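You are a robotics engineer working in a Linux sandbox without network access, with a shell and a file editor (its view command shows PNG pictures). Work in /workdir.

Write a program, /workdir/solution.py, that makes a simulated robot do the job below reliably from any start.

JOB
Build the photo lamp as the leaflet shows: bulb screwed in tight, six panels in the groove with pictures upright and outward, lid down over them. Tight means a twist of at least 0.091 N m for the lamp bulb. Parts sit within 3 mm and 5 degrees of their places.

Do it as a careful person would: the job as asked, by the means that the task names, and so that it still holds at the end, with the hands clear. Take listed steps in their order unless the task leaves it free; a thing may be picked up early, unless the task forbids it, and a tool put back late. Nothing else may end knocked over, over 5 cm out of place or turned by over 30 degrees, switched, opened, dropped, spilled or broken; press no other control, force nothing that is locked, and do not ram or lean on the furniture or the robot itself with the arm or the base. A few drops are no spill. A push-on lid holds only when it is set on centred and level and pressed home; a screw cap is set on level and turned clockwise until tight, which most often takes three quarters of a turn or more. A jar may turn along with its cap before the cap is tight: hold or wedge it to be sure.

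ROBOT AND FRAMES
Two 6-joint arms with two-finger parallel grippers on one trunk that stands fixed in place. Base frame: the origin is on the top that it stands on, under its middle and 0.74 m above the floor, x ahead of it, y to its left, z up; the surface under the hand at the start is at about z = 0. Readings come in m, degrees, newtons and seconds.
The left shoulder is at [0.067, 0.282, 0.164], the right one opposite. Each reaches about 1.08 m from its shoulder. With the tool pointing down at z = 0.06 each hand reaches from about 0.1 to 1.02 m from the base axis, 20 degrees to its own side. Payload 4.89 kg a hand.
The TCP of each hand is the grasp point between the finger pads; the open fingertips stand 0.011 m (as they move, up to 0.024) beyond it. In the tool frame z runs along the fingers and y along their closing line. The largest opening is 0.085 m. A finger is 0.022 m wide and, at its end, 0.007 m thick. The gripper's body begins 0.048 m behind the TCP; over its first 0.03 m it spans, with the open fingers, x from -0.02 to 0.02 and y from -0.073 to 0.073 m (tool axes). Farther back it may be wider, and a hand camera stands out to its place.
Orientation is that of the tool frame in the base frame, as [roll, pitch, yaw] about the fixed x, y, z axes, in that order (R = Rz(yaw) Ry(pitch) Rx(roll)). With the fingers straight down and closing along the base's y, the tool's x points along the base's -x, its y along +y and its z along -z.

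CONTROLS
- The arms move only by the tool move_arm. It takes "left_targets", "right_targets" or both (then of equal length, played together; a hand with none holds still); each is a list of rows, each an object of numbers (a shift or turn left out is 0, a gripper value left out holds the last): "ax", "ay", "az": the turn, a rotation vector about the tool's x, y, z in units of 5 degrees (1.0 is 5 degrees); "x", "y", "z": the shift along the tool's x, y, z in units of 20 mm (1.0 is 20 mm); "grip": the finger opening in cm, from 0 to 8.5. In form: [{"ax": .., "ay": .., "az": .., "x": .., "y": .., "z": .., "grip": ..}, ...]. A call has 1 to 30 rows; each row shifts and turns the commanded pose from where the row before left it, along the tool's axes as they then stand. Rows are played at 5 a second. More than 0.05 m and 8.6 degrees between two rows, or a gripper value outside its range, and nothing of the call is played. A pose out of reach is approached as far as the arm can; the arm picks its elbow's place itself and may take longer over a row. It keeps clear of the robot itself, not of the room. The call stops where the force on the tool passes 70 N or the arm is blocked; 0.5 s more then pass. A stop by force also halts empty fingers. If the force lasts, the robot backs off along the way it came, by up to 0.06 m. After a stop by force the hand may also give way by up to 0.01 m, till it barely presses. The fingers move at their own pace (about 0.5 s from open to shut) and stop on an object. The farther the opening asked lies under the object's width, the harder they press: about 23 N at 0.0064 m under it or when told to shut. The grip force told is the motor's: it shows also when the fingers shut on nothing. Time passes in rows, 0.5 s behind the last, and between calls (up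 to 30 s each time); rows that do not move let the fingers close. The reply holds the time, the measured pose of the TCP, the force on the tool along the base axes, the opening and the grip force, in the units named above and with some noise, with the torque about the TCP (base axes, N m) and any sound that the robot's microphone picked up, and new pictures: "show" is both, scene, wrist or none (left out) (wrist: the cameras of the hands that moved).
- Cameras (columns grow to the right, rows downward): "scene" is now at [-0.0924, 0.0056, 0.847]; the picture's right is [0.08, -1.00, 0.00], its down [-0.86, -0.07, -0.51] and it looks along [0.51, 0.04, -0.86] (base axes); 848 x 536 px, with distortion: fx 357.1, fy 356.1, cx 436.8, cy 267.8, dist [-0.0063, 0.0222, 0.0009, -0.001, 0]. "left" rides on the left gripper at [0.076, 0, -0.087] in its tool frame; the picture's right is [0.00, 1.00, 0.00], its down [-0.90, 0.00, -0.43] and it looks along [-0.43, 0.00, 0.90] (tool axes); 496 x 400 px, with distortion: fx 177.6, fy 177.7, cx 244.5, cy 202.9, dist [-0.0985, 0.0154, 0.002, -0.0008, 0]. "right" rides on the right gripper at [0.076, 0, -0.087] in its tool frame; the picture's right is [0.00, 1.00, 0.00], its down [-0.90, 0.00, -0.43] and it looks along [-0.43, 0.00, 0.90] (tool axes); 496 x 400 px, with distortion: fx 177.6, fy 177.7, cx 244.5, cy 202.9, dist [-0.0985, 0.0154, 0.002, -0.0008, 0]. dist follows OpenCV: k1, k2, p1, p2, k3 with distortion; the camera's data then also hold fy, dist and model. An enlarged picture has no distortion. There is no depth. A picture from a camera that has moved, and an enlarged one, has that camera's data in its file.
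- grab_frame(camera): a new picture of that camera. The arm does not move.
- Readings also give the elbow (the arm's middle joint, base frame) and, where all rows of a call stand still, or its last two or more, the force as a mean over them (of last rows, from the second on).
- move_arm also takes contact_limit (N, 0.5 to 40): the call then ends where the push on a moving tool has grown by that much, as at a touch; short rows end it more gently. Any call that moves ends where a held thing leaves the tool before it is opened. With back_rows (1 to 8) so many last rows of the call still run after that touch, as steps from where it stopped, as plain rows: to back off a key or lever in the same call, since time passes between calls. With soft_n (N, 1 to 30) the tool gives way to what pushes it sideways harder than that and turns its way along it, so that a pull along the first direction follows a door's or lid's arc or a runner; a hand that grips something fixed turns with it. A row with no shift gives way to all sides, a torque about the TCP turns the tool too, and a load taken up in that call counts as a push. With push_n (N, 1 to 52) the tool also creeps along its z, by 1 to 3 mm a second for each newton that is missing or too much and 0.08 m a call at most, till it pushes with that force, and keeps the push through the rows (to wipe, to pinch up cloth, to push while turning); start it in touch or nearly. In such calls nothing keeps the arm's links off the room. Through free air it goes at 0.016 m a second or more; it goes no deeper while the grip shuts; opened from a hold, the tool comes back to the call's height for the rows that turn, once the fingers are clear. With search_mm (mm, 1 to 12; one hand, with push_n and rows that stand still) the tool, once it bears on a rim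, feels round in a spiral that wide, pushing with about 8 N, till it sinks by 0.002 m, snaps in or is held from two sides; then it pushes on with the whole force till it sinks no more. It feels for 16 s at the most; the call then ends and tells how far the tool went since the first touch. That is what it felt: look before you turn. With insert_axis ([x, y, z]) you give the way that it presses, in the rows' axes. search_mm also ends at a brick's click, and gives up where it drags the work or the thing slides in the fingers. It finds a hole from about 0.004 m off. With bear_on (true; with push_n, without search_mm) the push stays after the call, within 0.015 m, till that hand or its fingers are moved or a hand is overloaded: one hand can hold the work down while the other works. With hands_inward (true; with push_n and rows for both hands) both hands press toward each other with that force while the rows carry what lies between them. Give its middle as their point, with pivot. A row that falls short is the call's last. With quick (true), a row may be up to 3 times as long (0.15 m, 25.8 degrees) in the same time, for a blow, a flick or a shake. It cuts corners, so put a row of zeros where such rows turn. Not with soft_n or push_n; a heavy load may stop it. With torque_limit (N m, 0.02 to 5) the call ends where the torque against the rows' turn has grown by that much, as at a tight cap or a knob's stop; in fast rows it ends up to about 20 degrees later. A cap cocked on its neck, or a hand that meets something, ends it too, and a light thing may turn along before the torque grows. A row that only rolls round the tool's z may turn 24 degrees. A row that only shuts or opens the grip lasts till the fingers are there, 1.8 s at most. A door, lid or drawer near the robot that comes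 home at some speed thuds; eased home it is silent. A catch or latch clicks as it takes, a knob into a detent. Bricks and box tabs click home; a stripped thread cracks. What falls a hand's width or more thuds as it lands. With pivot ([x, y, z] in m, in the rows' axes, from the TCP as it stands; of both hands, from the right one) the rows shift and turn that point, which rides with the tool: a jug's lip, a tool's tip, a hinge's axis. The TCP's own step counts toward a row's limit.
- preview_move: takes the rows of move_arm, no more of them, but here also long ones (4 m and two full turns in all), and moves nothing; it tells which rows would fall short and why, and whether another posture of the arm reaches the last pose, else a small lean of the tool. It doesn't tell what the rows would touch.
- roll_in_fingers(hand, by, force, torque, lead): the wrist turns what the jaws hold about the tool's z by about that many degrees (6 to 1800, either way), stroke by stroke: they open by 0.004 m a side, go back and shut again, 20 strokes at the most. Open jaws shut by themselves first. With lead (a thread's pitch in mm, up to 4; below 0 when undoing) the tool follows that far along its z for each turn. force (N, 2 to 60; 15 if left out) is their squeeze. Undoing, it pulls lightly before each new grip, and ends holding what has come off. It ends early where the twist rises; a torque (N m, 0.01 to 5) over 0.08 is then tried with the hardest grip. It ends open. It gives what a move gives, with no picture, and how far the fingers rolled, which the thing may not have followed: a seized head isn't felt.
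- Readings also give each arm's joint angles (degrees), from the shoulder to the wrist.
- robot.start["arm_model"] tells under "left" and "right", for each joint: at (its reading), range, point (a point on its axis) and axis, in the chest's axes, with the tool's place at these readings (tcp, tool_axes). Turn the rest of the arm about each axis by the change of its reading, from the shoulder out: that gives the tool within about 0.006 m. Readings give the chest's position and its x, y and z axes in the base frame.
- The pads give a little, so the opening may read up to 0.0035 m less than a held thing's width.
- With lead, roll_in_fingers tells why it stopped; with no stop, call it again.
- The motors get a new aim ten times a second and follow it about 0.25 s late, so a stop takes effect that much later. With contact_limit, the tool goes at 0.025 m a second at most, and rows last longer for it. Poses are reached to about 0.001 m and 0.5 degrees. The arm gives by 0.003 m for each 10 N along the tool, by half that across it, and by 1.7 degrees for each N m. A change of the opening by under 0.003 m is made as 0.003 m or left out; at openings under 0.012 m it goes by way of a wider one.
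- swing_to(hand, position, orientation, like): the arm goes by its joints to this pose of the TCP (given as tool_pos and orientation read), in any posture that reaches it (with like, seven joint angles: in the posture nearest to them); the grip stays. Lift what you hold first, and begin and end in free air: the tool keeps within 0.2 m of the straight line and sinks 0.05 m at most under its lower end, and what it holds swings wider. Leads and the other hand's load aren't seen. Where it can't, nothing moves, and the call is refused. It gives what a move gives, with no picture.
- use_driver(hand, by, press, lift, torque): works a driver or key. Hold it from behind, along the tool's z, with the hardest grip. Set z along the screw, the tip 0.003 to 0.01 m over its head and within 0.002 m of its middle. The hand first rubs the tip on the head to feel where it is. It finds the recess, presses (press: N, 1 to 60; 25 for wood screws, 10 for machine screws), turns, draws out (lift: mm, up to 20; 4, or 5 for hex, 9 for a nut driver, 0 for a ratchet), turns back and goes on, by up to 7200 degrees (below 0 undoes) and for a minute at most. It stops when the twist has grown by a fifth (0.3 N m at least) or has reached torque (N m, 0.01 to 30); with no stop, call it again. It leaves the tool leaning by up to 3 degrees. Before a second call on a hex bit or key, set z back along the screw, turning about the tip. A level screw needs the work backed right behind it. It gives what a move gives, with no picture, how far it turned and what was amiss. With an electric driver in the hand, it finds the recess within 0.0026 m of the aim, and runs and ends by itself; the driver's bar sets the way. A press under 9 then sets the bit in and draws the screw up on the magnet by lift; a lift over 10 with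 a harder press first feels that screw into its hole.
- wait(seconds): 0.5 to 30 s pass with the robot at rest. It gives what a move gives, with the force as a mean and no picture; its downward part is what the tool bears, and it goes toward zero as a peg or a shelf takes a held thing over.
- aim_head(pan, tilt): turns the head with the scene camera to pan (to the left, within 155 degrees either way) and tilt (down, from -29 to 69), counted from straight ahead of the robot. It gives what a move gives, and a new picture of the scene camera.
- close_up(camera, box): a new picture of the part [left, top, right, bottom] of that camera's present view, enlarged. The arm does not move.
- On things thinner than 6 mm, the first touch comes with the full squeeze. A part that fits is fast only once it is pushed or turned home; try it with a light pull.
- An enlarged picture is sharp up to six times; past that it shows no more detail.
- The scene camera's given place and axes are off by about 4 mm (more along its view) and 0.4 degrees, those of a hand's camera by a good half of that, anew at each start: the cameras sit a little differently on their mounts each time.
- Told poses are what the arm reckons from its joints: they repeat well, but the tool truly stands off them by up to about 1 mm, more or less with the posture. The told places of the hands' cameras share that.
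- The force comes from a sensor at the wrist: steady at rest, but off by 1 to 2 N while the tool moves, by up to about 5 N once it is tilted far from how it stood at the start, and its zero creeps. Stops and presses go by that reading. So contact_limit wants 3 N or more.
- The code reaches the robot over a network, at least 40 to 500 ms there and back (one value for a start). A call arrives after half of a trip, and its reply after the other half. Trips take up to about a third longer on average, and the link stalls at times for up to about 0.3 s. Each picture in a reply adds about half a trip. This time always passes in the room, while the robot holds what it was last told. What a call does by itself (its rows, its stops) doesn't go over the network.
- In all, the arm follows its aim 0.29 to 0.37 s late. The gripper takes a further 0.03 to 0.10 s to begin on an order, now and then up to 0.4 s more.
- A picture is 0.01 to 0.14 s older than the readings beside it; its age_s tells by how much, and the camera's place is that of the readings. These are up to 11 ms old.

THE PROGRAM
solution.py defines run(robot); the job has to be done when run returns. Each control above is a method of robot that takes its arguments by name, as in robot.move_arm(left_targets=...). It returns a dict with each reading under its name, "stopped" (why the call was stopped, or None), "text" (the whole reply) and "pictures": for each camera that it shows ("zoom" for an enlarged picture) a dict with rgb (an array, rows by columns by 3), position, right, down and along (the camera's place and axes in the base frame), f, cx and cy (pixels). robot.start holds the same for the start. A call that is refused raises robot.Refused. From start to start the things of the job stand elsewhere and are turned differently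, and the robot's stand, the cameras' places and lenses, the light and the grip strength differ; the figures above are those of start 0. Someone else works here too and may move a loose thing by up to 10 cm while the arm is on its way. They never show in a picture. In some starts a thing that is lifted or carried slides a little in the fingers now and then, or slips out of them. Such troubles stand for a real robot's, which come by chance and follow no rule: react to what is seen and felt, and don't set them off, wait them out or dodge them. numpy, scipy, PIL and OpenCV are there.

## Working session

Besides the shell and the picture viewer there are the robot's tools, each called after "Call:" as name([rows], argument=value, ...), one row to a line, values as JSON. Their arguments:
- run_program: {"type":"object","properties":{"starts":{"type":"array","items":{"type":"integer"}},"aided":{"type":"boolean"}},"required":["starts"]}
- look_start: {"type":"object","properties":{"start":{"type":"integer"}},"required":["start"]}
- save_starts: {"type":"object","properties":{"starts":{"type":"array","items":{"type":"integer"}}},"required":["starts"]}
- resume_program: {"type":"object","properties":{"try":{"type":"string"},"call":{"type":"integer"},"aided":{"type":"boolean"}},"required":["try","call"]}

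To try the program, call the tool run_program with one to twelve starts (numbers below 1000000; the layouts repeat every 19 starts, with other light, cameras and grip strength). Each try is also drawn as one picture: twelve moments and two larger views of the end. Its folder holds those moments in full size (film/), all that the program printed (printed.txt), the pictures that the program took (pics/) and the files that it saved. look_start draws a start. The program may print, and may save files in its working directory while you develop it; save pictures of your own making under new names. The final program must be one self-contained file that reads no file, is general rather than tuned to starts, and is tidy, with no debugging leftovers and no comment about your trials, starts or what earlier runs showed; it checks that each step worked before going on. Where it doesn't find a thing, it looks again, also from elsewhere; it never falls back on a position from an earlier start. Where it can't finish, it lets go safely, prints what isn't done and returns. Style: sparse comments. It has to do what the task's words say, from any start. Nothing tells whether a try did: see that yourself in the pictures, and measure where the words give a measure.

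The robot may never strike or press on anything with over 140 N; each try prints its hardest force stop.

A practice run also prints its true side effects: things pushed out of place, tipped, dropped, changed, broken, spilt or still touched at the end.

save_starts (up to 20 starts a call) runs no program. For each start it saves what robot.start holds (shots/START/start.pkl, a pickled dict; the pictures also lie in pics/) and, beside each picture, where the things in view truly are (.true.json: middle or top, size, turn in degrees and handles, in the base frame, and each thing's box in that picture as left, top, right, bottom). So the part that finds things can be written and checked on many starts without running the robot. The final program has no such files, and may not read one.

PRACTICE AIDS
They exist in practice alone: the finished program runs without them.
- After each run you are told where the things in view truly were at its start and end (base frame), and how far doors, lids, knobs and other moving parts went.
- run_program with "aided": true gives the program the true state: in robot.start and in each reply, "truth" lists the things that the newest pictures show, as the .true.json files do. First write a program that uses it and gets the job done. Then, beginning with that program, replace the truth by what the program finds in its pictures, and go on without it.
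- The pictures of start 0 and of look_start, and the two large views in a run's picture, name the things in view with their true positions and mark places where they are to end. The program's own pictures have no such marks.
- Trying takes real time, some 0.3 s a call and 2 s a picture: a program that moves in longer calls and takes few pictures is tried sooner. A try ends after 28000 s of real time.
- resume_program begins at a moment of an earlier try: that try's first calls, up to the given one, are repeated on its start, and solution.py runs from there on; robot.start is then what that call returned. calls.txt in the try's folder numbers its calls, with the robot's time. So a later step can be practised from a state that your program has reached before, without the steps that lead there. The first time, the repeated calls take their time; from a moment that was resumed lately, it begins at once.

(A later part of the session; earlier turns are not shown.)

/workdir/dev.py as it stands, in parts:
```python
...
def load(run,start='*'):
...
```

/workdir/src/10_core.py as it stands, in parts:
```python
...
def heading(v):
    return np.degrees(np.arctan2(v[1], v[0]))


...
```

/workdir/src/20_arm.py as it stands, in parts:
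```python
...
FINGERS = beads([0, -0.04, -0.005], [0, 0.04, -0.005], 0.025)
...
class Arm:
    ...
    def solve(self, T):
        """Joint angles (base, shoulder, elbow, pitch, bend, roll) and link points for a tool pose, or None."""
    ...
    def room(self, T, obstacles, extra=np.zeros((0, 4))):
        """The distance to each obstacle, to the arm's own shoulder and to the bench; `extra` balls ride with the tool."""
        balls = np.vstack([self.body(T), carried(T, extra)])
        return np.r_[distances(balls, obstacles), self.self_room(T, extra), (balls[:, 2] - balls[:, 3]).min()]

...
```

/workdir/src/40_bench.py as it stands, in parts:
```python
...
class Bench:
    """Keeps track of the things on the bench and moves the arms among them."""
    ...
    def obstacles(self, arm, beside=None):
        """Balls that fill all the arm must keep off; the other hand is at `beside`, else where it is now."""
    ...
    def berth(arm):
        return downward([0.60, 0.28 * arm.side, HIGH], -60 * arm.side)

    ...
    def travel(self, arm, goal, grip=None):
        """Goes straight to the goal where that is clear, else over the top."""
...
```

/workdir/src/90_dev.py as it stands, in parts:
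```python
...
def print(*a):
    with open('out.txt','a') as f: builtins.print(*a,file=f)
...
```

```bash
cd /workdir; cat src/40_bench.py src/50_bulb.py
```

```text
# ---------------------------------------------------------------- the bench

MAST = beads([0, 0, 0], [0, 0, 0.8], 0.045)
PANEL_BALLS = np.vstack([beads([-0.0275, 0, z], [0.0275, 0, z], 0.004) for z in (0.004, 0.03, 0.06, 0.088)])
BULB_BALLS = beads(0.01 * Z, DOME * Z, BULB_R)
LID_BALLS = np.vstack([np.c_[outline(hexagon(r, 0.006), 5)[:, :3], np.full(30, 0.008)] for r in (0.03, 0.06)]
                      + [[0, 0, 0.022, 0.014]])
BASE_BALLS = np.c_[outline(hexagon(0.055, 0.012), 5)[:, :3], np.full(30, 0.012)]
LOOKOUTS = [(0.33, -0.2), (0.33, 0.1), (0.3, -0.38), (0.42, -0.05), (0.25, -0.05)]
HIGH = 0.38


class Bench:
    """Keeps track of the things on the bench and moves the arms among them."""

    def __init__(self, robot):
        readings = dict(robot.start)
        self.left, self.right = (Arm(robot, name, readings) for name in ("left", "right"))
        self.base = self.board = self.lid = self.bulb = self.leaflet = self.switch = None
        self.waiting = list(range(len(HOLDERS)))
        self.filled, self.failed = [], []
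        self.turned = self.errand = None
        self.tight = self.closed = False

    def other(self, arm):
        return self.right if arm is self.left else self.left

    def carrier(self):
        return next((arm for arm in (self.left, self.right) if arm.load), None)

    def panels(self):
        waiting = [holder(self.board, k) for k in self.waiting] if self.board is not None else []
        return waiting + [groove(self.base, face) for face in self.filled]

    def bulb_pose(self):
        return self.bulb if self.turned is None else self.base @ pose(BULB_HOME * Z)

    def obstacles(self, arm, beside=None):
        """Balls that fill all the arm must keep off; the other hand is at `beside`, else where it is now."""
        other = self.other(arm)
        beside = other.aim if beside is None else beside
        parts = [MAST, other.body(beside), carried(beside, self.fingers(other))]
        things = [(self.base, BASE_BALLS), (self.lid, LID_BALLS), (self.bulb_pose(), BULB_BALLS)]
        parts += [carried(T, balls) for T, balls in things + [(T, PANEL_BALLS) for T in self.panels()] if T is not None]
        if self.leaflet is not None:
            points = leaflet_points(self.leaflet, 0.025)
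            parts.append(np.c_[points, np.full(len(points), 0.012)])
        return np.vstack(parts)

    @staticmethod
    def fingers(arm):
        balls = {"panel": PANEL_BALLS, "bulb": BULB_BALLS, "lid": LID_BALLS}
        return FINGERS if arm.load is None else np.vstack([FINGERS, carried(arm.held, balls[arm.load])])

    @staticmethod
    def berth(arm):
        return downward([0.60, 0.28 * arm.side, HIGH], -60 * arm.side)

    def fits(self, arm, poses, margin=0.004):
        """Whether the arm can stand at all these poses while the other one is parked."""
        obstacles = self.obstacles(arm, self.berth(self.other(arm)))
        return all(arm.reaches(T, 2) and arm.room(T, obstacles).min() > margin for T in poses)

    def stand(self, arm, place, offset, swing=0):
        """An upright tool pose at this offset (tool axes) from a place, turned by about `swing` from the present one."""
        wish = heading(-arm.aim[:3, 0]) + swing
        for yaw in sorted(range(-180, 180, 15), key=lambda yaw: abs(wrap(yaw - wish))):
            T = downward(place, yaw) @ pose(offset)
            if self.fits(arm, [T], 0.01):
                return T
        raise Trouble(f"the {arm.name} arm can't get over {place.round(3)}")

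    def travel(self, arm, goal, grip=None):
        """Goes straight to the goal where that is clear, else over the top."""
        arm.rebase()
        obstacles, extra, start = self.obstacles(arm), self.fingers(arm), arm.aim
        need = np.minimum(np.minimum(arm.room(start, obstacles, extra), arm.room(goal, obstacles, extra)) - 0.003, 0.015)

        def raised(T, z):
            return shifted(T, max(z - T[2, 3], 0) * Z)

        ways = [[]] + [[raised(start, z), raised(goal, z)] for z in (0.16, 0.22, 0.3, HIGH)]
        ways += [[raised(start, z), downward([x, 0.1 * arm.side, z], 0), raised(goal, z)]
                 for z, x in ((0.24, 0.3), (HIGH, 0.4))]
        for stops in ways:
            poses = arm.way([start, *stops, goal])
            if poses and all(np.all(arm.room(T, obstacles, extra) > need) for T in poses):
                return arm.play(poses, grip)
        raise Trouble(f"the {arm.name} arm has no clear way to {goal[:3, 3].round(3)}")

    def park(self, arm):
        if gap(arm.aim, self.berth(arm))[0] > 0.01:
            self.travel(arm, self.berth(arm))

    def go(self, arm, goal, grip=None):
        self.park(self.other(arm))
        self.travel(arm, goal, grip)

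    def look(self, arm, points=None, *, past=()):
        """A picture that knows what the tall things and the hand's load hide, but for those named in `past`."""
        view = arm.look(points)
        if "load" not in past and arm.load is not None:
            view.own.append({"panel": panel_hull, "bulb": bulb_hull, "lid": lid_hull}[arm.load](arm.thing))
        return self.screen(view, past)

    def screen(self, view, past=()):
        view.hidden = []
        if "panels" not in past:
            view.hidden += [panel_hull(T, 0.005, 0.021) for T in self.panels()]
        if "bulb" not in past and self.bulb_pose() is not None:
            view.hidden.append(bulb_hull(self.bulb_pose()))
        return view

    def overviews(self, arm):
        """Whole pictures of the bench, from one place after another."""
        for x, y in LOOKOUTS:
            spot = downward([x, y, 0.35], 0)
            if self.fits(arm, [spot]):
                self.go(arm, spot)
                yield self.look(arm, past=("panels", "bulb"))

    def mask(self, view, but=None):
        """Hides the known things in a picture, so that the others stand out."""
        hulls = {"base": (self.base, base_hull), "board": (self.board, board_hull), "lid": (self.lid, lid_hull),
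                 "leaflet": (self.leaflet, leaflet_points)}
        view.hidden += [hull(T) for name, (T, hull) in hulls.items() if T is not None and name != but]
        return view

    def survey(self):
        for arm in (self.left, self.right):
            arm.move(shifted(arm.aim, (HIGH - arm.aim[2, 3]) * Z), step=0.04)
        finders = {"leaflet": find_leaflet, "base": find_base, "board": find_board, "lid": find_lid}
        for view in self.overviews(self.right):
            for name, find in finders.items():
                if getattr(self, name) is None:
                    setattr(self, name, find(self.mask(view)))
            missing = [name for name in finders if getattr(self, name) is None]
            if not missing:
                return
        raise Trouble("can't find the " + " or the ".join(missing))

    def search(self, arm, name, find):
        for view in self.overviews(arm):
            found = find(self.mask(view, name))
            if found is not None:
                return found
        raise Trouble(f"can't find the {name}")

    def accept_base(self, view, B, **how):
        """Takes over the base's pose if the picture shows it near B."""
        before = self.base
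        self.base = same_way(B, before, 60)
        B, fit = fit_base(self.screen(view), self.base, self.filled, **how)
        print("base", (B - before)[:2, 3] * 1000, heading(B[:3, 0]), fit.share, fit.count)
        found = fit.share > 0.55 and fit.count > 20
        self.base = B if found else before
        return found

    def see_base(self, arm, view=None):
        """Measures the base from where the hand is; tells whether it could do so without moving."""
        view = view or self.look(arm, base_hull(self.base))
        if self.accept_base(view, self.base, slack=(0.0007, 0.0007, 0.7), reaches=(3, 2)):
            return True
        edges = base_outline(self.base, view.eye, self.filled)[0]
        if self.accept_base(view, nearest_match(self.screen(view), self.base, edges, brightness)):
            return True
        for view in self.overviews(arm):
            for B in base_guesses(self.mask(view, "base")):
                if self.accept_base(view, B):
                    return False
        raise Trouble("can't find the base")

    def see_board(self, arm):
        """Measures the panel board from where the hand is; tells whether it was where it had been."""
        D, fit = track_board(self.look(arm, board_hull(self.board)), self.board)
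        print("board", D[:2, 3], heading(D[:3, 0]), fit.share, fit.count)
        if fit.share > 0.45 and fit.count > 20:
            self.board = D
            return True
        self.board = self.search(arm, "board", find_board)
        return False

    def calibrate(self, arm):
        """Looks at the base from four sides to learn how the camera sits, and where the switch is."""
        for _ in range(4):
            if arm.calibrated:
                return
            views, bases = [], []
            ahead = -arm.side * arm.solve(downward(self.base[:3, 3] + 0.15 * Z, 0))[0][0]
            for yaw, z in ((-135, 0.17), (-45, 0.135), (45, 0.17), (135, 0.135)):
                spots = [downward(self.base[:3, 3] + z * Z, ahead + yaw) @ pose([0.02, 0, -up]) for up in (0, 0.04, 0.08)]
                spot = next((T for T in spots if self.fits(arm, [T], 0.012)), None)
                if spot is None:
                    continue
                self.go(arm, spot, 0.085)
                view = self.look(arm, base_hull(self.base))
                fits = (fit_plate(view, same_way(B, self.base, 60)) for B in base_guesses(view, (self.base[:3, 3], 0.11)))
                B = next((B for B in fits if B is not None), None)
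                if B is None:
                    self.base = same_way(self.search(arm, "base", find_base), self.base, 60)
                    break
                self.base = flat(*B[:2, 3], heading(B[:3, 0]))
                views.append(view)
                bases.append(B)
            if len(views) >= 3:
                mount, base, miss = calibrate(views, bases)
                print("calibrated", arm.name, mount, base[:3, 3], heading(base[:3, 0]), miss)
                if miss < 0.8:
                    arm.mount, arm.calibrated, self.base = mount, True, base
                    self.switch = switch_face(views, base)
        if not arm.calibrated:
            raise Trouble(f"can't calibrate the {arm.name} camera on the base")


# ---------------------------------------------------------------- the bulb

def pinch(place, R, tilt, depth, width):
    """Tool pose whose fingertips, shut to this width, pass a place by `depth`; it tilts about the closing line."""
    return backed(pose(place, R @ turn(tilt * Y)), fingertip(width) - depth + 0.0001 * abs(tilt))


# Tool poses in the bulb's axes, the upright ones first. For a lying bulb x points down.
BULB_GRASPS = {
    "dome": [pinch(DOME * Z, downward(Z, yaw)[:3, :3], tilt, 0.021, 2 * BULB_R)
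             for tilt in (0, 15, -15, 25, -25, 35, -35, 42, -42) for yaw in range(0, 360, 30)],
    "neck": [pinch(0.022 * Z, np.c_[-side * Z, side * Y, X], side * tilt, 0.0098, 2 * BULB_R)
             for tilt in (0, -15, 15, -25, -35) for side in (1, -1)],
    "ends": [pinch(BULB_LENGTH / 2 * Z, np.c_[side * Y, side * Z, X], tilt, 0.0098, BULB_LENGTH)
             for tilt in (0, 12, -12, 22, -22, 30, -30, 38, -38) for side in (1, -1)]}
SPAN = {"dome": 2 * BULB_R, "neck": 2 * BULB_R, "ends": BULB_LENGTH}
NEXT_GRASPS = {"ends": ("neck", [flat(0, 0, spin) @ G for spin in (130, -130) for G in BULB_GRASPS["neck"][:2]]),
               "neck": ("dome", [pinch(DOME * Z, np.c_[X, -Y, -Z], 0, 0.015, 2 * BULB_R)])}
SPARE = 0.013
ENTRY_Z, TIGHT = 0.0355, 0.13


def grasp_kind(arm):
    axis = arm.held[:3, 2]
    return "ends" if abs(axis[1]) > 0.7 else "dome" if axis[2] < -0.6 else "neck"


def stands_upright(bulb):
    return bulb[2, 2] > 0.7


def squared(bulb):
    """The bulb's pose, made plumb or level."""
    middle = apply(bulb, 0.04 * Z)
    return pose(middle - 0.04 * Z) if stands_upright(bulb) else lying_bulb(middle, heading(bulb[:3, 2]))


def locate_bulb(bench):
    bench.bulb = None
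    for view in bench.overviews(bench.right):
        bench.mask(view, "lid")
        guesses = sorted((find_bulb(view, spot) for spot in white_spots(view)), key=lambda guess: -guess[0])
        print("bulb guesses", [(round(s, 2), T[:3, 3]) for s, T in guesses])
        for score, T in guesses[:2]:
            if score > 0.45:
                spot = apply(T, 0.04 * Z)
                score, T = find_bulb(bench.look(bench.right, spot + corners([-0.06] * 3, [0.06] * 3)), spot)
                print("bulb near", spot, score, T[:3, 3], T[:3, 2])
                if score > 0.55:
                    bench.bulb = T
                    return
    raise Trouble("can't find the bulb")


def plan_bulb(bench):
    """An arm and a grasp; the kinds of grasp that have failed least come first."""
    kinds = ["dome"] if stands_upright(bench.bulb) else sorted(("neck", "ends"), key=bench.failed.count)
    for margin, kind, arm in product((0.02, 0.01, 0.004), kinds, (bench.right, bench.left)):
        for G in BULB_GRASPS[kind]:
            grasp = squared(bench.bulb) @ G
            if bench.fits(arm, [grasp, backed(grasp, 0.055), backed(grasp, 0.1), shifted(grasp, 0.02 * Z)], margin):
                return arm, kind, G
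    raise Trouble("the bulb is out of reach")


def pick_bulb(bench):
    locate_bulb(bench)
    arm, kind, G = plan_bulb(bench)
    print("BULB", arm.name, kind, angle(-Z, (squared(bench.bulb) @ G)[:3, 2]))
    views = []
    for distance in (0.10, 0.055):
        bench.go(arm, backed(squared(bench.bulb) @ G, distance), 0.085)
        views.append(bench.look(arm, bulb_hull(bench.bulb), past=("bulb",)))
        slack = [0.003, 0.003, 0.003, 2, 2] if kind == "dome" else [0.005, 0.003, 0.003, 4, 0.5]
        bench.bulb, fit = fit_bulb(views, bench.bulb, slack, (20, 10, 5, 3))
        print("bulb fit", fit.x, fit.share, apply(bench.bulb, 0.033 * Z), bench.bulb[:3, 2])
        if fit.good[-1].sum() < 0.5 * fit.seen[-1].sum():
            raise Trouble("the bulb has moved")
    grasp = squared(bench.bulb) @ G
    arm.move(backed(grasp, 0.035), SPAN[kind] + SPARE)
    bench.failed.append(kind)
    if arm.feel(grasp, 6.0) and gap(arm.tool, grasp)[0] > 0.003:
        raise Trouble("something is in the way of the fingers at the bulb")
    arm.close_on("bulb", bench.bulb, SPAN[kind])
    bench.failed.pop()
    bench.bulb = None
    out = shifted(arm.aim, 0.02 * Z)
    arm.play(route(arm.aim, out, step=0.005) + route(out, backed(out, 0.05), step=0.015))
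    return arm


def see_held_bulb(bench, arm, watchers, slack):
    views = [bench.look(watcher, np.vstack([bulb_hull(T) for T in arm.slides()]), past=("load", "panels"))
             for watcher in watchers]
    for view in views[1:]:
        view.hidden += views[0].own
    T, fit = max((fit_bulb(views, T, slack, (14, 7, 3)) for T in arm.slides()), key=lambda result: result[1].share)
    print("held bulb", (inv(arm.thing) @ T)[:3, 3] * 1000, fit.share, fit.count)
    if fit.share > 0.5:
        arm.held = inv(arm.tool) @ T


def plan_meeting(bench, giver, grasps):
    """Where the bulb is to be passed on, with both hands slanting down towards each other, and the taker's grasp."""
    taker = bench.other(giver)
    for place, swing, G in product(grid([0.30, 0.25, 0.35], [-0.05, -0.12], [0.16, 0.2, 0.26]), (0, 20, -20), grasps):
        a, b = giver.held[2, :3], G[:3, 2]
        down, across = unit(a + b), unit(b - a)
        R = np.c_[-Z, -taker.side * Y, -taker.side * X] @ np.c_[down, across, np.cross(down, across)].T
        T = pose(place, turn(swing * Z) @ R)
        giving, taking = T @ inv(giver.held), T @ G
        if (distances(carried(giving, HAND), carried(taking, HAND)).min() > 0 and bench.fits(giver, [giving, backed(giving, 0.06)], 0.012)
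                and bench.fits(taker, [taking, backed(taking, 0.07)], 0.012)):
            return T, G
    raise Trouble("there is no room to pass the bulb to the other hand")


def hand_over(bench, giver):
    """The other hand takes the bulb: from between its ends by the neck, from the neck by the dome."""
    taker = bench.other(giver)
    opening = SPAN[grasp_kind(giver)] + SPARE
    kind, grasps = NEXT_GRASPS[grasp_kind(giver)]
    giver.held = giver.held @ flat(0, 0, heading(giver.held[2]))
    T, G = plan_meeting(bench, giver, grasps)
    bench.go(giver, T @ inv(giver.held))
    bench.travel(taker, backed(T @ G, 0.06), 0.085)
    see_held_bulb(bench, giver, (giver, taker), [0.002, 0.001, 0.003, 1, 4])
    taker.move(backed(giver.thing @ G, 0.035), SPAN[kind] + SPARE)
    if taker.feel(giver.thing @ G, 4.0) and gap(taker.tool, giver.thing @ G)[0] > 0.003:
        raise Trouble("something is in the way of the fingers at the bulb")
    taker.close_on("bulb", giver.thing, SPAN[kind])
    giver.let_go(opening)
    giver.move(backed(giver.aim, 0.06), step=0.015)
    see_held_bulb(bench, taker, (taker, giver), [0.001, 0.0005, 0.001, 0.5, 2])
    return taker


def free_arc(bench, arm, tool_at):
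    """The longest clockwise turn (first yaw, degrees) that the hand can make over the socket."""
    obstacles = bench.obstacles(arm, bench.berth(bench.other(arm)))
    best, run = [], []
    for yaw in range(180, -541, -10):
        T = tool_at(yaw)
        run = run + [yaw] if arm.reaches(T, 2) and arm.room(T, obstacles).min() > 0.008 else []
        best = max(best, run, key=len)
    if len(best) < 7:
        raise Trouble("there is no room to turn the hand over the socket")
    return best[0], min(best[0] - best[-1], 240)


def helix(start, centre, degrees, pitch=0.0, step=8.0):
    """Poses that turn clockwise about an upright axis and sink by this pitch."""
    turns = np.linspace(0, degrees, int(np.ceil(abs(degrees) / step)) + 1)[1:]
    return [flat(*centre[:2], -a, -pitch * a / 360) @ pose(-centre * [1, 1, 0]) @ start for a in turns]


def start_thread(bench, arm):
    """Sets the held bulb into the socket and gives it its first turn."""
    def tool_for(z, yaw):
        axis = arm.held[:3, 2]
        R = downward(Z, yaw)[:3, :3] @ turn(angle(axis, -Z) * unit(np.cross(axis, -Z) + 1e-12))
        return pose(bench.base[:3, 3] + z * Z - R @ arm.held[:3, 3], R)

    for _ in range(4):
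        yaw, arc = free_arc(bench, arm, lambda yaw: tool_for(ENTRY_Z, yaw))
        bench.go(arm, tool_for(SOCKET_Z + 0.03, yaw))
        if bench.see_base(arm) and gap(arm.aim, tool_for(SOCKET_Z + 0.03, yaw))[0] < 0.005:
            break
    see_held_bulb(bench, arm, (arm,), [0.0005, 0.0003, 0.002, 0.3, 2])
    arm.settle(tool_for(SOCKET_Z + 0.022, yaw))
    touched = arm.feel(tool_for(SOCKET_Z + 0.003, yaw), 4.0, 0.003) or arm.feel(tool_for(ENTRY_Z - 0.008, yaw), 4.0, 0.001)
    off = arm.thing[:3, 3] - bench.base[:3, 3] - ENTRY_Z * Z
    print("tip", off * 1000)
    if not touched or np.hypot(*off[:2]) > 0.003 or off[2] > 0.012:
        raise Trouble("the bulb does not enter the socket")
    arm.move(shifted(arm.aim, -0.001 * Z))
    arm.follow(helix(arm.aim, bench.base[:3, 3], arc, PITCH), torque_limit=0.09)
    arm.let_go(2 * BULB_R + SPARE)
    bench.turned = arc
    arm.move(backed(arm.aim, 0.045), step=0.015)


def tighten(arm):
    """Presses the base down through the bulb and turns on in small steps; gives the twist that lasted."""
    arm.move(shifted(arm.aim, -0.003 * Z))
    twists = [0.0] * 3
    for _ in range(24):
        arm.follow(route(arm.aim, arm.aim @ flat(0, 0, 2.5), swing=1.3))
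        twists.append(arm.read("ft_torque")[2])
        if twists[-1] > 0.25 or min(twists[-3:]) > 0.155:
            break
    print("twists", twists)
    return np.mean(twists[-3:])


def screw_tight(bench):
    def bulb():
        return bench.base @ pose(max(ENTRY_Z - PITCH * bench.turned / 360, BULB_HOME) * Z)

    def tool_at(yaw):
        return downward(apply(bulb(), 0.051 * Z), yaw)

    arm = min((bench.left, bench.right), key=lambda arm: gap(arm.aim, bench.base)[0])
    for _ in range(4):
        yaw, arc = free_arc(bench, arm, tool_at)
        bench.go(arm, backed(tool_at(yaw), 0.05), 2 * BULB_R + SPARE)
        if bench.see_base(arm) and gap(arm.aim, backed(tool_at(yaw), 0.05))[0] < 0.005:
            break
    for _ in range(2400 // arc):
        if arm.feel(tool_at(yaw), 6.0) and gap(arm.tool, tool_at(yaw))[0] > 0.004:
            raise Trouble("something is in the way of the fingers at the socket")
        idle = arm.read("ft_torque")[2]
        arm.grip(0.0)
        if arm.width < BULB_R:
            bench.turned = None
            raise Trouble("the bulb is not in its socket")
        turned = bench.turned
        arm.move(shifted(arm.aim, -0.001 * Z))
        stopped = arm.follow(helix(arm.aim, arm.aim[:3, 3], arc), torque_limit=0.07)
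        bench.turned = turned + (yaw - heading(-arm.aim[:3, 0]) + 20) % 360 - 20
        firm = stopped and tighten(arm) - idle > TIGHT
        bench.tight = firm and bench.turned > 500
        print("turned", bench.turned, firm)
        if firm and not bench.tight:
            arm.play(helix(arm.aim, arm.aim[:3, 3], turned - bench.turned))
            bench.turned = turned
        arm.let_go(2 * BULB_R + SPARE)
        if bench.tight:
            return arm.move(shifted(arm.aim, 0.06 * Z))
        arm.play(arm.way([arm.aim, shifted(tool_at(yaw), 0.004 * Z)]))
    raise Trouble("the bulb does not get tight")


def fit_the_bulb(bench):
    if bench.turned is None:
        arm = bench.carrier() or pick_bulb(bench)
        while grasp_kind(arm) != "dome":
            arm = hand_over(bench, arm)
        start_thread(bench, arm)
    screw_tight(bench)
```

```bash
cd /workdir; cat src/60_panels.py src/70_lid.py src/80_run.py src/90_dev.py; cat full.py build.sh sum.sh lg.sh dev.py
```

```text
# ---------------------------------------------------------------- the panels

# Tool poses in a panel's axes, the upright ones first.
PANEL_GRASPS = [downward(0.077 * Z, yaw) @ pose(R=turn(tilt * Y)) for tilt in (0, 12, -12, 22, -22, 30, -30) for yaw in (0, 180)]
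PANEL_OPENING = 0.025
DEPTH = PLATE_Z - GROOVE_Z
OVER = 0.12


def clears(bench, arm, T, margin):
    return bench.fits(arm, [shifted(T, z * Z) for z in (0, 0.06, OVER)], margin)


def plan_panel(bench, face):
    """An arm, a holder and a grasp that suit both the holder and the groove."""
    for margin, arm, G in product((0.012, 0.004), (bench.left, bench.right), PANEL_GRASPS):
        if clears(bench, arm, groove(bench.base, face) @ G, margin):
            for k in sorted(bench.waiting, key=lambda k: (HOLDERS[k][0], -HOLDERS[k][1])):
                if clears(bench, arm, holder(bench.board, k) @ G, margin):
                    return arm, k, G
    raise Trouble("no panel can be brought to the groove")


def hover_over_board(bench, arm, place, grip=None):
    """Goes to a pose in the board's axes and measures the board from there."""
    for _ in range(5):
        bench.go(arm, bench.board @ place, grip)
        if bench.see_board(arm) and gap(arm.aim, bench.board @ place)[0] < 0.005:
            return
    raise Trouble("the panel board does not stay in place")


def beside(k, distance):
    """A place on the bare board next to holder k, in the board's axes."""
    return shifted(holder(np.eye(4), k), -distance * np.sign(HOLDERS[k][0] + 0.001) * X)


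def take_panel(bench, arm, T):
    """Grips the panel that stands at T, lifts it and measures it against the bare board."""
    k, G = bench.errand
    arm.close_on("panel", T, PANEL[1])
    arm.held = inv(G) @ pose((T @ G - arm.tool)[2, 3] * Z)
    bench.waiting = [other for other in bench.waiting if other != k]
    out, up = shifted(arm.aim, 0.02 * Z), shifted(arm.aim, (OVER + 0.003) * Z)
    aside = shifted(bench.board @ beside(k, 0.027) @ G, (OVER + 0.003) * Z)
    arm.play(route(arm.aim, out, step=0.005) + route(out, up, step=0.02) + route(up, aside, step=0.015))
    view = bench.look(arm, apply(arm.thing, corners([-0.045, -0.01, 0], [0.045, 0.01, 0.05])), past=("load", "panels"))
    T = panel_sideways(view, arm.thing)
    found = panel_foot(view, T)
    print("held panel", None if found is None else (inv(T) @ found)[0, 3] * 1000)
    arm.held = inv(arm.tool) @ (T if found is None else found)


def pick_panel(bench, arm):
    k, G = bench.errand
    hover_over_board(bench, arm, shifted(holder(np.eye(4), k) @ G, 0.055 * Z), PANEL_OPENING)
    grasp = holder(bench.board, k) @ G
    arm.settle(shifted(grasp, 0.047 * Z))
    if arm.feel(grasp):
        raise Trouble("something is in the way of the fingers at the panel")
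    take_panel(bench, arm, holder(bench.board, k))


def regrip_panel(bench, arm):
    """Stands a panel that has slid on the board, between loosened fingers, and grips it afresh."""
    k, G = bench.errand
    print("REGRIP")
    hover_over_board(bench, arm, shifted(beside(k, 0.016) @ G, (OVER + 0.003) * Z))
    T = bench.board @ beside(k, 0.016)
    if not arm.feel(shifted(T @ G, 0.03 * Z), 4.0):
        arm.feel(shifted(T @ G, -0.008 * Z), 4.0, 0.002)
    print("stands", (arm.tool - T @ G)[:3, 3] * 1000)
    if (arm.tool - T @ G)[2, 3] > 0.04:
        raise Trouble("something is in the panel's way")
    arm.let_go(0.012)
    arm.feel(T @ G, 4.0, 0.002)
    take_panel(bench, arm, T)


def seat_panel(bench, arm, face, wary):
    """Sets the held panel into the groove. Gives False, with the panel still held, if it has slid or does not enter."""
    def tool_for(height, offset=(0, 0)):
        return groove(bench.base, face) @ pose([*offset, height]) @ inv(arm.held)

    def foot():
        return (inv(groove(bench.base, face)) @ arm.thing)[:3, 3]

    def look():
        return bench.look(arm, np.vstack([base_hull(bench.base), apply(arm.thing, corners([-0.045, 0, 0], [0.045, 0, 0.02]))]))

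    def has_slid(view):
        found = panel_foot(view, arm.thing)
        print("held panel", None if found is None else (inv(arm.thing) @ found)[0, 3] * 1000)
        return wary and found is not None and gap(found, arm.thing)[0] > 0.0012

    for _ in range(5):
        bench.go(arm, tool_for(OVER))
        view = look()
        if has_slid(view):
            return False
        if bench.see_base(arm, view) and gap(arm.aim, tool_for(OVER))[0] < 0.004:
            break
    arm.settle(tool_for(OVER - 0.008))
    if not arm.feel(tool_for(DEPTH + 0.01)):
        for offset in [(0, 0), (0, 0), (0, 0.0005), (0, -0.0005)]:
            view = look()
            if has_slid(view):
                break
            if not bench.see_base(arm, view):
                raise Trouble("the base has moved")
            for height in (0.006, 0.0035, 0.0015):
                if arm.feel(tool_for(DEPTH + height, offset), 4.0, 0.002):
                    break
                print("foot", foot() * 1000)
            arm.feel(shifted(arm.tool, -(foot()[2] + 0.0025) * Z), 4.0, 0.001)
            print("foot after", foot() * 1000)
            if foot()[2] < 0.006:
                arm.let_go(0.02)
                bench.filled.append(face)
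                arm.move(shifted(arm.aim, 0.055 * Z), step=0.01)
                return True
            arm.move(shifted(arm.aim, max(DEPTH + 0.01 - foot()[2], 0.003) * Z))
    arm.move(shifted(arm.aim, (OVER - foot()[2]) * Z), step=0.015)
    return False


def fit_a_panel(bench):
    """The three sides opposite the switch come first."""
    face = next(face for face in (bench.switch + np.array([3, 2, 4, 1, 5, 0])) % 6 if face not in bench.filled)
    arm = bench.carrier()
    if arm is None:
        arm, *bench.errand = plan_panel(bench, face)
        print("PANEL", face, arm.name, bench.errand[0], turn_of(bench.errand[1][:3, :3]))
        pick_panel(bench, arm)
    for attempt in range(6):
        if seat_panel(bench, arm, face, wary=attempt != 3):
            return
        regrip_panel(bench, arm)
    raise Trouble("a panel does not enter the groove")


def see_leans(bench, arm, swing=0):
    """Looks down into the lamp: how far the top of each panel lies outward of its place."""
    for _ in range(3):
        bench.go(arm, bench.stand(arm, bench.base[:3, 3], [-0.072, 0, -0.16], swing), PANEL_OPENING)
        view = bench.look(arm, base_hull(bench.base, 0.11))
        before = bench.base
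        if bench.see_base(arm, view) and gap(before, bench.base)[0] < 0.006:
            view.hidden = []
            leans, clearness = np.array([panel_lean(view, groove(bench.base, face)) for face in range(6)]).T
            print("LEANS", arm.name, leans * 1000, clearness.round(1), bench.base[:2, 3])
            return leans
    raise Trouble("can't see into the lamp")


def right_panel(bench, arm, face, lean, past):
    """A panel tips over till a wall of the groove holds it. Tipped fully one way, its foot lies at the other wall;
    nudged from there just past upright, it rests on that wall."""
    def tool_for(y, z=0.028):
        return groove(bench.base, face) @ pose([0, y, z]) @ G

    G = next((G for G in PANEL_GRASPS if bench.fits(arm, [groove(bench.base, face) @ pose(z * Z) @ G for z in (0.028, 0.058)], 0.008)), None)
    if G is None:
        return
    bench.go(arm, tool_for(0, 0.058), PANEL_OPENING)
    arm.settle(tool_for(0, 0.042))
    side, play = np.sign(lean), (arm.width - PANEL[1]) / 2
    if not arm.feel(tool_for(0)):
        if abs(lean) < 0.004:
            arm.settle(tool_for(side * play))
            arm.settle(tool_for(side * (play + 0.0043)), 0.001)
        arm.settle(tool_for(-side * (play - 0.002)), 0.002)
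        arm.settle(tool_for(-side * (play + past)), 0.0007)
        print("nudged", face, lean * 1000, ((inv(groove(bench.base, face)) @ arm.tool)[1, 3] + side * play) * 1000)
        arm.move(shifted(arm.aim, side * 0.003 * groove(bench.base, face)[:3, 1]), step=0.0003)
    arm.play(route(arm.aim, tool_for(0)) + route(tool_for(0), tool_for(0, 0.058)))


def right_the_panels(bench, arm):
    """Gives the leans that are left. A last look from the opposite side evens out the camera's errors."""
    leans = see_leans(bench, arm)
    for past, allowed in ((0.0008, 0.0016), (0.0012, 0.0018), (0.0016, 0.002), (0.001, 0.0022), (0.0018, 0.0024)):
        if np.abs(leans).max() < allowed:
            break
        for face in np.argsort(leans):
            if abs(leans[face]) >= allowed:
                right_panel(bench, arm, face, leans[face], past)
        leans = see_leans(bench, arm)
    first = bench.base
    leans = (leans + see_leans(bench, arm, 180)) / 2
    bench.base = shifted(bench.base, (first - bench.base)[:3, 3] / 2)
    return leans


# ---------------------------------------------------------------- the lid

# Tool poses in the lid's axes, the upright ones first.
LID_GRASPS = [downward(0.0215 * Z, yaw) @ pose(R=turn(tilt * Y)) @ pose(-(0.016 + 0.0001 * abs(tilt)) * Z)
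              for tilt in (0, 10, -10, 18, -18, 26, -26, 34, -34) for yaw in range(0, 360, 30)]
LID_OPENING = 0.05
PANEL_TOP, LID_DEPTH = GROOVE_Z + PANEL[2], 0.008


def lid_seats(bench, arm, G):
    """The lid's places on top of the panels that the arm reaches with this grasp."""
    seats = [bench.base @ flat(0, 0, yaw, PANEL_TOP) for yaw in range(0, 360, 60)]
    return [T for T in seats if bench.fits(arm, [shifted(T @ G, z * Z) for z in (-0.01, 0.04)], 0.008)]


def plan_lid(bench):
    for arm in (bench.right, bench.left):
        for G in LID_GRASPS:
            if bench.fits(arm, [shifted(bench.lid @ G, z * Z) for z in (0, 0.06, 0.12)]) and lid_seats(bench, arm, G):
                return arm, G
    raise Trouble("the lid is out of reach")


def pick_lid(bench):
    arm, G = plan_lid(bench)
    views = []
    for height in (0.12, 0.06):
        bench.go(arm, shifted(bench.lid @ G, height * Z), LID_OPENING)
        views.append(bench.look(arm, lid_hull(bench.lid)))
        T, fit = fit_lid(views, bench.lid, reaches=(20, 10, 4, 2))
        print("lid", fit.x, fit.share, T[:3, 3], T[:3, 2])
        if fit.good[-1].sum() < 0.55 * fit.seen[-1].sum():
            bench.lid = None
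            raise Trouble("the lid has moved")
        bench.lid = T
    grasp = bench.lid @ G
    arm.move(backed(grasp, 0.03))
    if arm.feel(grasp) and gap(arm.tool, grasp)[0] > 0.004:
        raise Trouble("something is in the way of the fingers at the lid")
    arm.close_on("lid", bench.lid, 2 * KNOB_R)
    bench.lid = None
    arm.play(route(arm.aim, shifted(arm.aim, 0.03 * Z), step=0.01) + route(shifted(arm.aim, 0.03 * Z), shifted(arm.aim, 0.13 * Z), step=0.02))
    see_held_lid(bench, arm)
    return arm


def see_held_lid(bench, arm):
    view = bench.look(arm, lid_hull(arm.thing), past=("load", "panels", "bulb"))
    fits = [fit_lid([view], T, (0.002, 0.002, 0.002, 2, 2, 2), (20, 10, 4, 2)) for T in arm.slides()]
    T, fit = max(fits, key=lambda result: result[1].count)
    print("held lid", (inv(arm.thing) @ T)[:3, 3] * 1000, turn_of((inv(arm.thing) @ T)[:3, :3]), fit.share, fit.count)
    if fit.share > 0.55:
        arm.held = inv(arm.tool) @ T


def seat_lid(bench, arm, leans):
    """Lowers the lid over the panels; tells whether it went down."""
    normals = np.array([groove(bench.base, face)[:3, 1] for face in range(6)])
    shifts = grid(steps(0.002, 0.0002), steps(0.002, 0.0002), [0.0])
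    shift = shifts[((shifts @ normals.T - leans) ** 4).sum(1).argmin()]
    seat = min(lid_seats(bench, arm, inv(arm.held)), key=lambda T: gap(T, arm.aim @ arm.held)[1])

    def tool_for(height, offset=np.zeros(3)):
        return shifted(seat, offset + height * Z) @ inv(arm.held)

    def depth():
        return PANEL_TOP - arm.thing[2, 3]

    bench.go(arm, tool_for(0.035))
    for offset in [shift, *(shift + 0.0015 * normals[[0, 2, 4]])]:
        see_held_lid(bench, arm)
        if not any(arm.feel(tool_for(height, offset), 5.0, step) for height, step in ((0.008, 0.003), (0.003, 0.002), (-0.013, 0.001))):
            break
        print("lid depth", depth() * 1000, (inv(seat) @ arm.thing)[:2, 3] * 1000)
        if depth() > LID_DEPTH - 0.0025:
            arm.settle(tool_for(0.002 - LID_DEPTH), 0.001)
            arm.feel(shifted(arm.tool, -0.008 * Z), 12.0, 0.001)
            print("pressed", depth() * 1000, (inv(seat) @ arm.thing)[:2, 3] * 1000)
            bench.lid = arm.thing
            arm.let_go(LID_OPENING)
            arm.move(backed(arm.aim, 0.05), step=0.01)
            return True
        arm.move(tool_for(0.02), step=0.005)
    arm.move(tool_for(0.04), step=0.005)
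    return False


def check_lid(bench, arm):
    """Looks whether the lid lies level, centred and fully down."""
    seat = same_way(bench.base @ pose((PANEL_TOP - LID_DEPTH) * Z), bench.lid, 60)
    T, fit = fit_lid([bench.look(arm, lid_hull(seat), past=("panels", "bulb"))], bench.lid, reaches=(20, 10, 4, 2))
    print("LID CHECK", (inv(seat) @ T)[:3, 3] * 1000, turn_of((inv(seat) @ T)[:3, :3]), fit.share)
    bench.lid = T
    if fit.share < 0.55 or gap(seat, T)[0] > 0.003 or gap(seat, T)[1] > 3:
        raise Trouble("the lid does not sit right")


def fit_the_lid(bench):
    arm = bench.carrier()
    if arm is None and (bench.lid is None or bench.lid[2, 3] < PANEL_TOP / 2):
        bench.lid = bench.search(bench.right, "lid", find_lid)
        leans = right_the_panels(bench, plan_lid(bench)[0])
        arm = pick_lid(bench)
    else:
        arm = arm or pick_lid(bench)
        leans = right_the_panels(bench, bench.other(arm))
    if not seat_lid(bench, arm, leans):
        raise Trouble("the lid does not go down over the panels")
    check_lid(bench, arm)
    bench.closed = True


# ---------------------------------------------------------------- the job

def get_ready(bench):
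    bench.survey()
    for arm in (bench.right, bench.left):
        bench.calibrate(arm)


def next_step(bench):
    """The first step of the leaflet that is still open, and what it is about."""
    if not bench.left.calibrated:
        return get_ready, "finding the parts"
    if not bench.tight:
        return fit_the_bulb, "the bulb"
    if len(bench.filled) < 6:
        return fit_a_panel, f"panel {len(bench.filled) + 1} of 6"
    return fit_the_lid, "the lid"


def draw_back(bench):
    """Takes low hands up and away from whatever went wrong."""
    for arm in (bench.left, bench.right):
        with suppress(Trouble):
            arm.rebase()
            if arm.load is None and arm.width < 0.035:
                arm.grip(arm.width + 0.013)
            if arm.aim[2, 3] < 0.19:
                arm.move(shifted(arm.aim, 0.06 * Z) if arm.load else backed(arm.aim, 0.06), step=0.012)
            elif arm.load is None and arm.aim[2, 2] > -0.9:
                arm.move(backed(arm.aim, 0.06), step=0.012)


def set_down(bench, arm):
    """Lowers what the hand holds onto a clear part of the bench and lets go."""
    obstacles = bench.obstacles(arm, bench.berth(bench.other(arm)))
    spots = grid(np.arange(0.15, 0.46, 0.03), steps(0.45, 0.03), [0.0], [0.0])
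    for spot in spots[np.argsort(-np.minimum(distances(obstacles, spots), 0.15), kind="stable")]:
        T = downward(spot[:3] + 0.16 * Z, heading(-arm.aim[:3, 0]))
        if bench.fits(arm, [T, shifted(T, -0.12 * Z)]):
            bench.go(arm, T)
            arm.feel(shifted(T, -0.135 * Z), 4.0)
            arm.let_go(min(arm.width + 0.013, 0.085))
            return arm.move(backed(arm.aim, 0.08))


def run(robot):
    bench = Bench(robot)
    setbacks = Counter()
    while not bench.closed:
        step, name = next_step(bench)
        try:
            step(bench)
        except Trouble as trouble:
            print(f"Trouble with {name}: {trouble}")
            draw_back(bench)
            setbacks[name] += 1
            if setbacks[name] == 6:
                print(f"Not done: {name}, and all that follows it in the leaflet.")
                break
    for arm in sorted((bench.left, bench.right), key=lambda arm: arm.aim[2, 3]):
        with suppress(Trouble):
            if arm.load:
                set_down(bench, arm)
            bench.park(arm)
    if bench.closed:
        print("The lamp is built.")

import pickle, builtins, os, traceback
LOG=[];CALLS=[0];NOW={}
def print(*a):
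    with open('out.txt','a') as f: builtins.print(*a,file=f)
np.set_printoptions(precision=4,suppress=True,linewidth=200,legacy='1.25')
def show(arm,tag=''):
    L=arm.readings;h=arm.name
    extra=[l[:150] for l in L['text'].split('\n') if l and not l.startswith(('left_','right_','time','chest','head pan','stops so','truth','left joints allow','right joints allow','stopped'))]
    print('  #%d'%CALLS[0],tag,h[0],'t',L['time'],L[h+'_tool_pos'],'err',np.round((arm.tool-arm.aim)[:3,3]*1000,1),np.round(turn_of(arm.tool[:3,:3]@arm.aim[:3,:3].T),1),'F',L[h+'_wrist_force'],'T',L[h+'_ft_torque'][2],'w',L[h+'_grip_width'],L[h+'_gripper_force'],(L['stopped'] or '')[:150],extra or '')
_follow,_look,_grip=Arm.follow,Bench.look,Arm.grip
def follow(self,*a,**k):
    try: return _follow(self,*a,**k)
    finally: show(self,'go')
def grip(self,*a,**k):
    r=_grip(self,*a,**k);show(self,'grip');return r
def look(self,arm,*a,**k):
    v=_look(self,arm,*a,**k)
    d=dict(v.__dict__);d['rgb']=v.rgb.astype(np.uint8);d['hand']=arm.name;d['mount']=arm.mount.copy();d['width']=arm.width;d['held']=arm.held if arm.load else None;d['tool']=arm.tool
    d['state']={k:(list(x) if isinstance(x,list) else x) for k,x in self.__dict__.items() if k not in('left','right')}
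    print('  look',len(LOG),arm.name);LOG.append(1)
    with open('views.pkl','ab') as f: pickle.dump(d,f)
    return v
Arm.follow,Bench.look,Arm.grip=follow,look,grip
class Counted:
    def __init__(s,r): s.r=r;s.start=r.start;s.Refused=r.Refused
    def __getattr__(s,n):
        f=getattr(s.r,n)
        def g(*a,**k):
            CALLS[0]+=1;return f(*a,**k)
        return g
def checkpoint(bench,tag=''):
    d={k:v for k,v in bench.__dict__.items() if k not in('left','right')}
    arms={a.name:{k:v for k,v in a.__dict__.items() if k not in('robot','readings')} for a in (bench.left,bench.right)}
    pickle.dump((d,arms,CALLS[0]),open(f'state{CALLS[0]}.pkl','wb'));print('CHECKPOINT',CALLS[0],tag)
def restore(robot,blob):
    import base64,zlib
    d,arms,n=pickle.loads(zlib.decompress(base64.b64decode(blob)));CALLS[0]=n
    b=Bench.__new__(Bench);b.__dict__.update(d);readings=dict(robot.start)
    for n,x in arms.items():
        a=Arm.__new__(Arm);a.__dict__.update(x);a.robot=robot;a.readings=readings;setattr(b,n,a)
    return b
_run,_next=run,next_step
def next_step(bench):
    NOW['b']=bench;r=_next(bench);checkpoint(bench,r[1]);return r
_back=draw_back
def draw_back(bench):
    print('FAIL',' '.join(l.strip().split(', in ')[-1] for l in traceback.format_exc().split('\n') if ', in ' in l))
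    for a in (bench.left,bench.right):
        with suppress(Trouble): bench.look(a)
    _back(bench)
def run(robot):
    robot=Counted(robot)
    if 'BLOB' in globals():
        b=restore(robot,BLOB);globals()['Bench']=lambda r:b
    try: _run(robot)
    except Exception: print('CRASH',traceback.format_exc()[-1500:])
#!/bin/bash
# build.sh exp.py [state.pkl]
cd /workdir; cat src/[1-8]*.py src/90_dev.py > solution.py
if [ -n "$2" ]; then python - "$2" >> solution.py <<'P'
import sys,pickle,base64,zlib
d,arms,n=pickle.load(open(sys.argv[1],'rb'))
for a in arms.values(): a['lens']['rgb']=a['lens']['rgb']*0
print('BLOB=',base64.b64encode(zlib.compress(pickle.dumps((d,arms,n)))))
P
fi
cat $1 >> solution.py; python -m py_compile solution.py
#!/bin/bash
# sum.sh run [starts] : troubles and key events
r=$(printf %03d $1); shift
for d in $( [ $# -gt 0 ] && for s in "$@"; do echo runs/${r}_start$s; done || ls -d runs/${r}_*); do echo "== $d"
awk '/^  #/{n=$1} /^(Trouble|CRASH|Not done|The lamp|REGRIP|BULB|LID CHECK|stands|FALLEN)/{print n,$0} /^FAIL/{sub(/FAIL run /,"");print "   in",$0}' $d/out.txt | sed 's/  */ /g; s/\([0-9]\.[0-9][0-9][0-9]\)[0-9]*/\1/g' | cut -c1-170 | uniq -f1 -c | sed 's/^ *1 //; s/^ *//' | head -${N:-22}; done
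#!/bin/bash
# lg.sh run start from to : log between call numbers
awk -v a=$3 -v b=$4 '/^  #/{n=substr($1,2)+0} n>=a&&n<=b' /workdir/runs/$(printf %03d $1)_start$2/out.txt | grep -v "^  look" | sed 's/stopped in row \([0-9]*\) ([a-z]* hand): the force on the tool changed.*/TOUCH\1/; s/stopped in row \([0-9]*\) ([a-z]* hand): /STOP\1 /; s/  */ /g; s/\[ /[/g; s/ \]/]/g; s/, /,/g; s/ t [0-9.]* / /; s/\([0-9]\.[0-9]\{4\}\)[0-9]*/\1/g' | cut -c1-${5:-190}
import pickle,glob,sys
for f in sorted(glob.glob('/workdir/src/[1-8]*.py')): exec(compile(open(f).read(),f,'exec'))
np.set_printoptions(precision=4,suppress=True,linewidth=200,legacy='1.25')
def load(run,start='*'):
    d=glob.glob(f'/workdir/runs/{int(run):03d}_start{start}')[0]
    out=[]
    with open(d+'/views.pkl','rb') as f:
        while True:
            try: s=pickle.load(f)
            except EOFError: break
            v=View.__new__(View);v.own=[];v.__dict__.update(s);v.rgb=v.rgb.astype(np.float32);out.append(v)
    return out
def draw(v,pts=(),scale=2,hid=False,gain=1):
    im=cv2.resize(np.clip(v.rgb*gain,0,255).astype(np.uint8),None,fx=scale,fy=scale,interpolation=cv2.INTER_CUBIC)
    if hid:
        m=cv2.resize(v.cover(v.own+v.hidden),None,fx=scale,fy=scale,interpolation=cv2.INTER_NEAREST)>0
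        im[m]=im[m]*0.7+np.array([0,0,70])
    for P,col in pts:
        if len(P):
          for u in (v.pixels(np.asarray(P)[:,:3])+.5)*scale-.5: cv2.circle(im,(int(np.clip(u[0],-9e3,9e3)*16),int(np.clip(u[1],-9e3,9e3)*16)),20,col,-1,cv2.LINE_AA,4)
    return im
def fitpts(f,E,i=0):
    return [(E[f.good[i]],(0,255,0)),(E[f.seen[i]&~f.good[i]],(255,0,0))]
def sheet(ims,cols,out='/workdir/m1.png'):
    w=max(i.shape[1] for i in ims);h=max(i.shape[0] for i in ims)
    W=np.zeros((h*((len(ims)+cols-1)//cols),w*cols,3),np.uint8)
    for k,i in enumerate(ims): W[(k//cols)*h:(k//cols)*h+i.shape[0],(k%cols)*w:(k%cols)*w+i.shape[1]]=i
    cv2.imwrite(out,W[...,::-1])
def plot(x,y,marks=(),top=.08,w=1200,h=120):
    im=np.full((h,w,3),255,np.uint8);u=(x-x[0])/(x[-1]-x[0])*(w-1);v=h-1-np.clip(y/top,0,1)*(h-2)
    cv2.polylines(im,[np.c_[u,v].astype(np.int32)],False,(0,0,0))
    for m in marks: cv2.circle(im,(int(u[m]),int(v[m])),4,(255,0,0),-1)
    return im
```

```bash
cd /workdir; ./lg.sh 23 0 90 100 260; ls runs/023_start0; sed -n 92,100p runs/023_start0/calls.txt; cat runs/023_start0/printed.txt | tail -20
```

```text
 #90 go r [0.227,0.0085,0.0776] err [-0. 0. 2.9] [0. -0. 0.3] F [-1.6,-2.2,8.2] T 0.1 w 0.026 23.1 
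 #91 go r [0.227,0.0085,0.0776] err [-0. 0. 2.9] [0. -0. 0.7] F [-1.2,-2.4,7.9] T 0.17 w 0.026 23.4 
 #92 go r [0.227,0.0084,0.0776] err [-0. -0.1 2.9] [0.1 0. 0.5] F [-1.3,-3.0,7.7] T 0.18 w 0.026 22.1 
 #93 go r [0.2271,0.0082,0.0776] err [0.1 -0.3 2.9] [0.1 0.1 0.7] F [-1.1,-3.5,8.2] T 0.35 w 0.026 22.8 
twists [0.0,0.0,0.0,0.11,0.12,0.14,0.15,0.1,0.17,0.18,0.35]
turned 1062.4319 True
 #94 grip r [0.2271,0.0081,0.0776] err [0.1 -0.4 2.9] [0.1 0.1 0.8] F [-0.2,-0.4,-0.6] T 0.01 w 0.0387 0.1 
 #95 go r [0.2266,0.008,0.1349] err [-0.3 -0.6 0.2] [0.2 0. 0.3] F [0.0,-0.5,-0.8] T -0.01 w 0.0387 0.0 
CHECKPOINT 95 panel 1 of 6
PANEL 1 left 2 [0. 180. 0.]
 #96 go r [0.5958,-0.2764,0.3783] err [0. 0. 0.] [0. 0. 0.] F [0.2,-0.3,-0.2] T 0.0 w 0.0387 0.0 STOP16 the force on the tool passed its limit at 70 N (the readings are from after the stop); the commanded pose is now the m 
Trouble with panel 1 of 6: STOP16 the force on the tool passed its limit at 70 N (the readings are from after the stop); the commanded pose is now the measured one
FAIL run fit_a_panel pick_panel hover_over_board go park travel play
CHECKPOINT 100 panel 1 of 6
PANEL 1 left 2 [0. 180. 0.]
calls.txt
film
film.png
out.txt
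pics
printed.txt
solution.py
state0.pkl
state100.pkl
state125.pkl
state197.pkl
state212.pkl
state234.pkl
state256.pkl
state31.pkl
state316.pkl
state322.pkl
state327.pkl
state331.pkl
state335.pkl
state339.pkl
state95.pkl
views.pkl
92 181.6 s move_arm
93 182.8 s move_arm
94 184.3 s move_arm
95 185.6 s move_arm
96 189.8 s move_arm
97 190.9 s wait
98 191.0 s grab_frame
99 192.1 s wait
100 192.2 s grab_frame
```

```bash
cd /workdir; cat > t9.py <<'E'
from dev import *
import pickle
d,arms,n=pickle.load(open('runs/023_start0/state95.pkl','rb'))
b=Bench.__new__(Bench);b.__dict__.update(d)
for k,x in arms.items():
    a=Arm.__new__(Arm);a.__dict__.update(x);setattr(b,k,a)
r=b.right
print('leaflet',b.leaflet[:3,3],heading(b.leaflet[:3,0]))
print('left',b.left.aim[:3,3])
def play(poses,grip=None):
    ob=b.obstacles(r)
    for T in poses: print(T[:3,3],r.solve(T)[0].round(0),r.room(T,ob,FINGERS).min().round(3))
r.play=play;r.rebase=lambda:0
print(r.solve(r.aim)[0])
b.travel(r,b.berth(r))
V=load(23,0);print(len(V))
E
python t9.py; grep -n "look" runs/023_start0/out.txt | head -30 | tail -16; ls runs/023_start0/film
```

```text
leaflet [0.392 0.    0.   ] 6.000000000000001
left [0.6  0.28 0.38]
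[ 51.6435   1.5745 120.9849 122.1531  89.6126 -45.3856]
[0.2268 0.0095 0.1635] [ 52.  -1. 118. 117.  90. -45.] 0.051
[0.2268 0.0095 0.1918] [ 52.  -2. 116. 113.  90. -45.] 0.079
[0.2268 0.0095 0.22  ] [ 52.  -4. 113. 108.  90. -45.] 0.086
[ 0.2555 -0.0128  0.2323] [ 47.  -6. 112. 106.  90. -47.] 0.089
[ 0.2842 -0.0351  0.2446] [ 42.  -7. 112. 104.  90. -49.] 0.089
[ 0.3129 -0.0573  0.2569] [ 37.  -8. 111. 102.  90. -51.] 0.089
[ 0.3416 -0.0796  0.2692] [ 33.  -9. 109. 100.  90. -53.] 0.083
[ 0.3703 -0.1019  0.2815] [ 28.  -8. 107.  99.  90. -55.] 0.063
[ 0.399  -0.1241  0.2938] [ 24.  -8. 105.  97.  90. -56.] 0.045
[ 0.4278 -0.1464  0.3062] [ 20.  -7. 102.  95.  90. -57.] 0.027
[ 0.4565 -0.1687  0.3185] [ 16.  -5.  99.  94.  90. -58.] 0.019
[ 0.4852 -0.1909  0.3308] [ 12.  -4.  96.  92.  90. -59.] 0.024
[ 0.5139 -0.2132  0.3431] [  9.  -1.  92.  90.  90. -60.] 0.036
[ 0.5426 -0.2355  0.3554] [  6.   1.  88.  89.  90. -60.] 0.05
[ 0.5713 -0.2577  0.3677] [  3.   4.  83.  87.  90. -60.] 0.065
[ 0.6  -0.28  0.38] [  1.   7.  78.  85.  90. -59.] 0.069
73
47:  look 14 right
58:  look 15 right
103:  look 16 left
104:  look 17 right
108:  look 18 left
111:  look 19 left
117:  look 20 left
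121:  look 21 left
126:  look 22 left
142:  look 23 left
148:  look 24 left
152:  look 25 left
156:  look 26 left
165:  look 27 left
169:  look 28 left
174:  look 29 left
00_0s.png
01_27s.png
02_52s.png
03_84s.png
04_115s.png
05_149s.png
06_190s.png
07_238s.png
08_299s.png
09_396s.png
10_496s.png
11_597s.png
```

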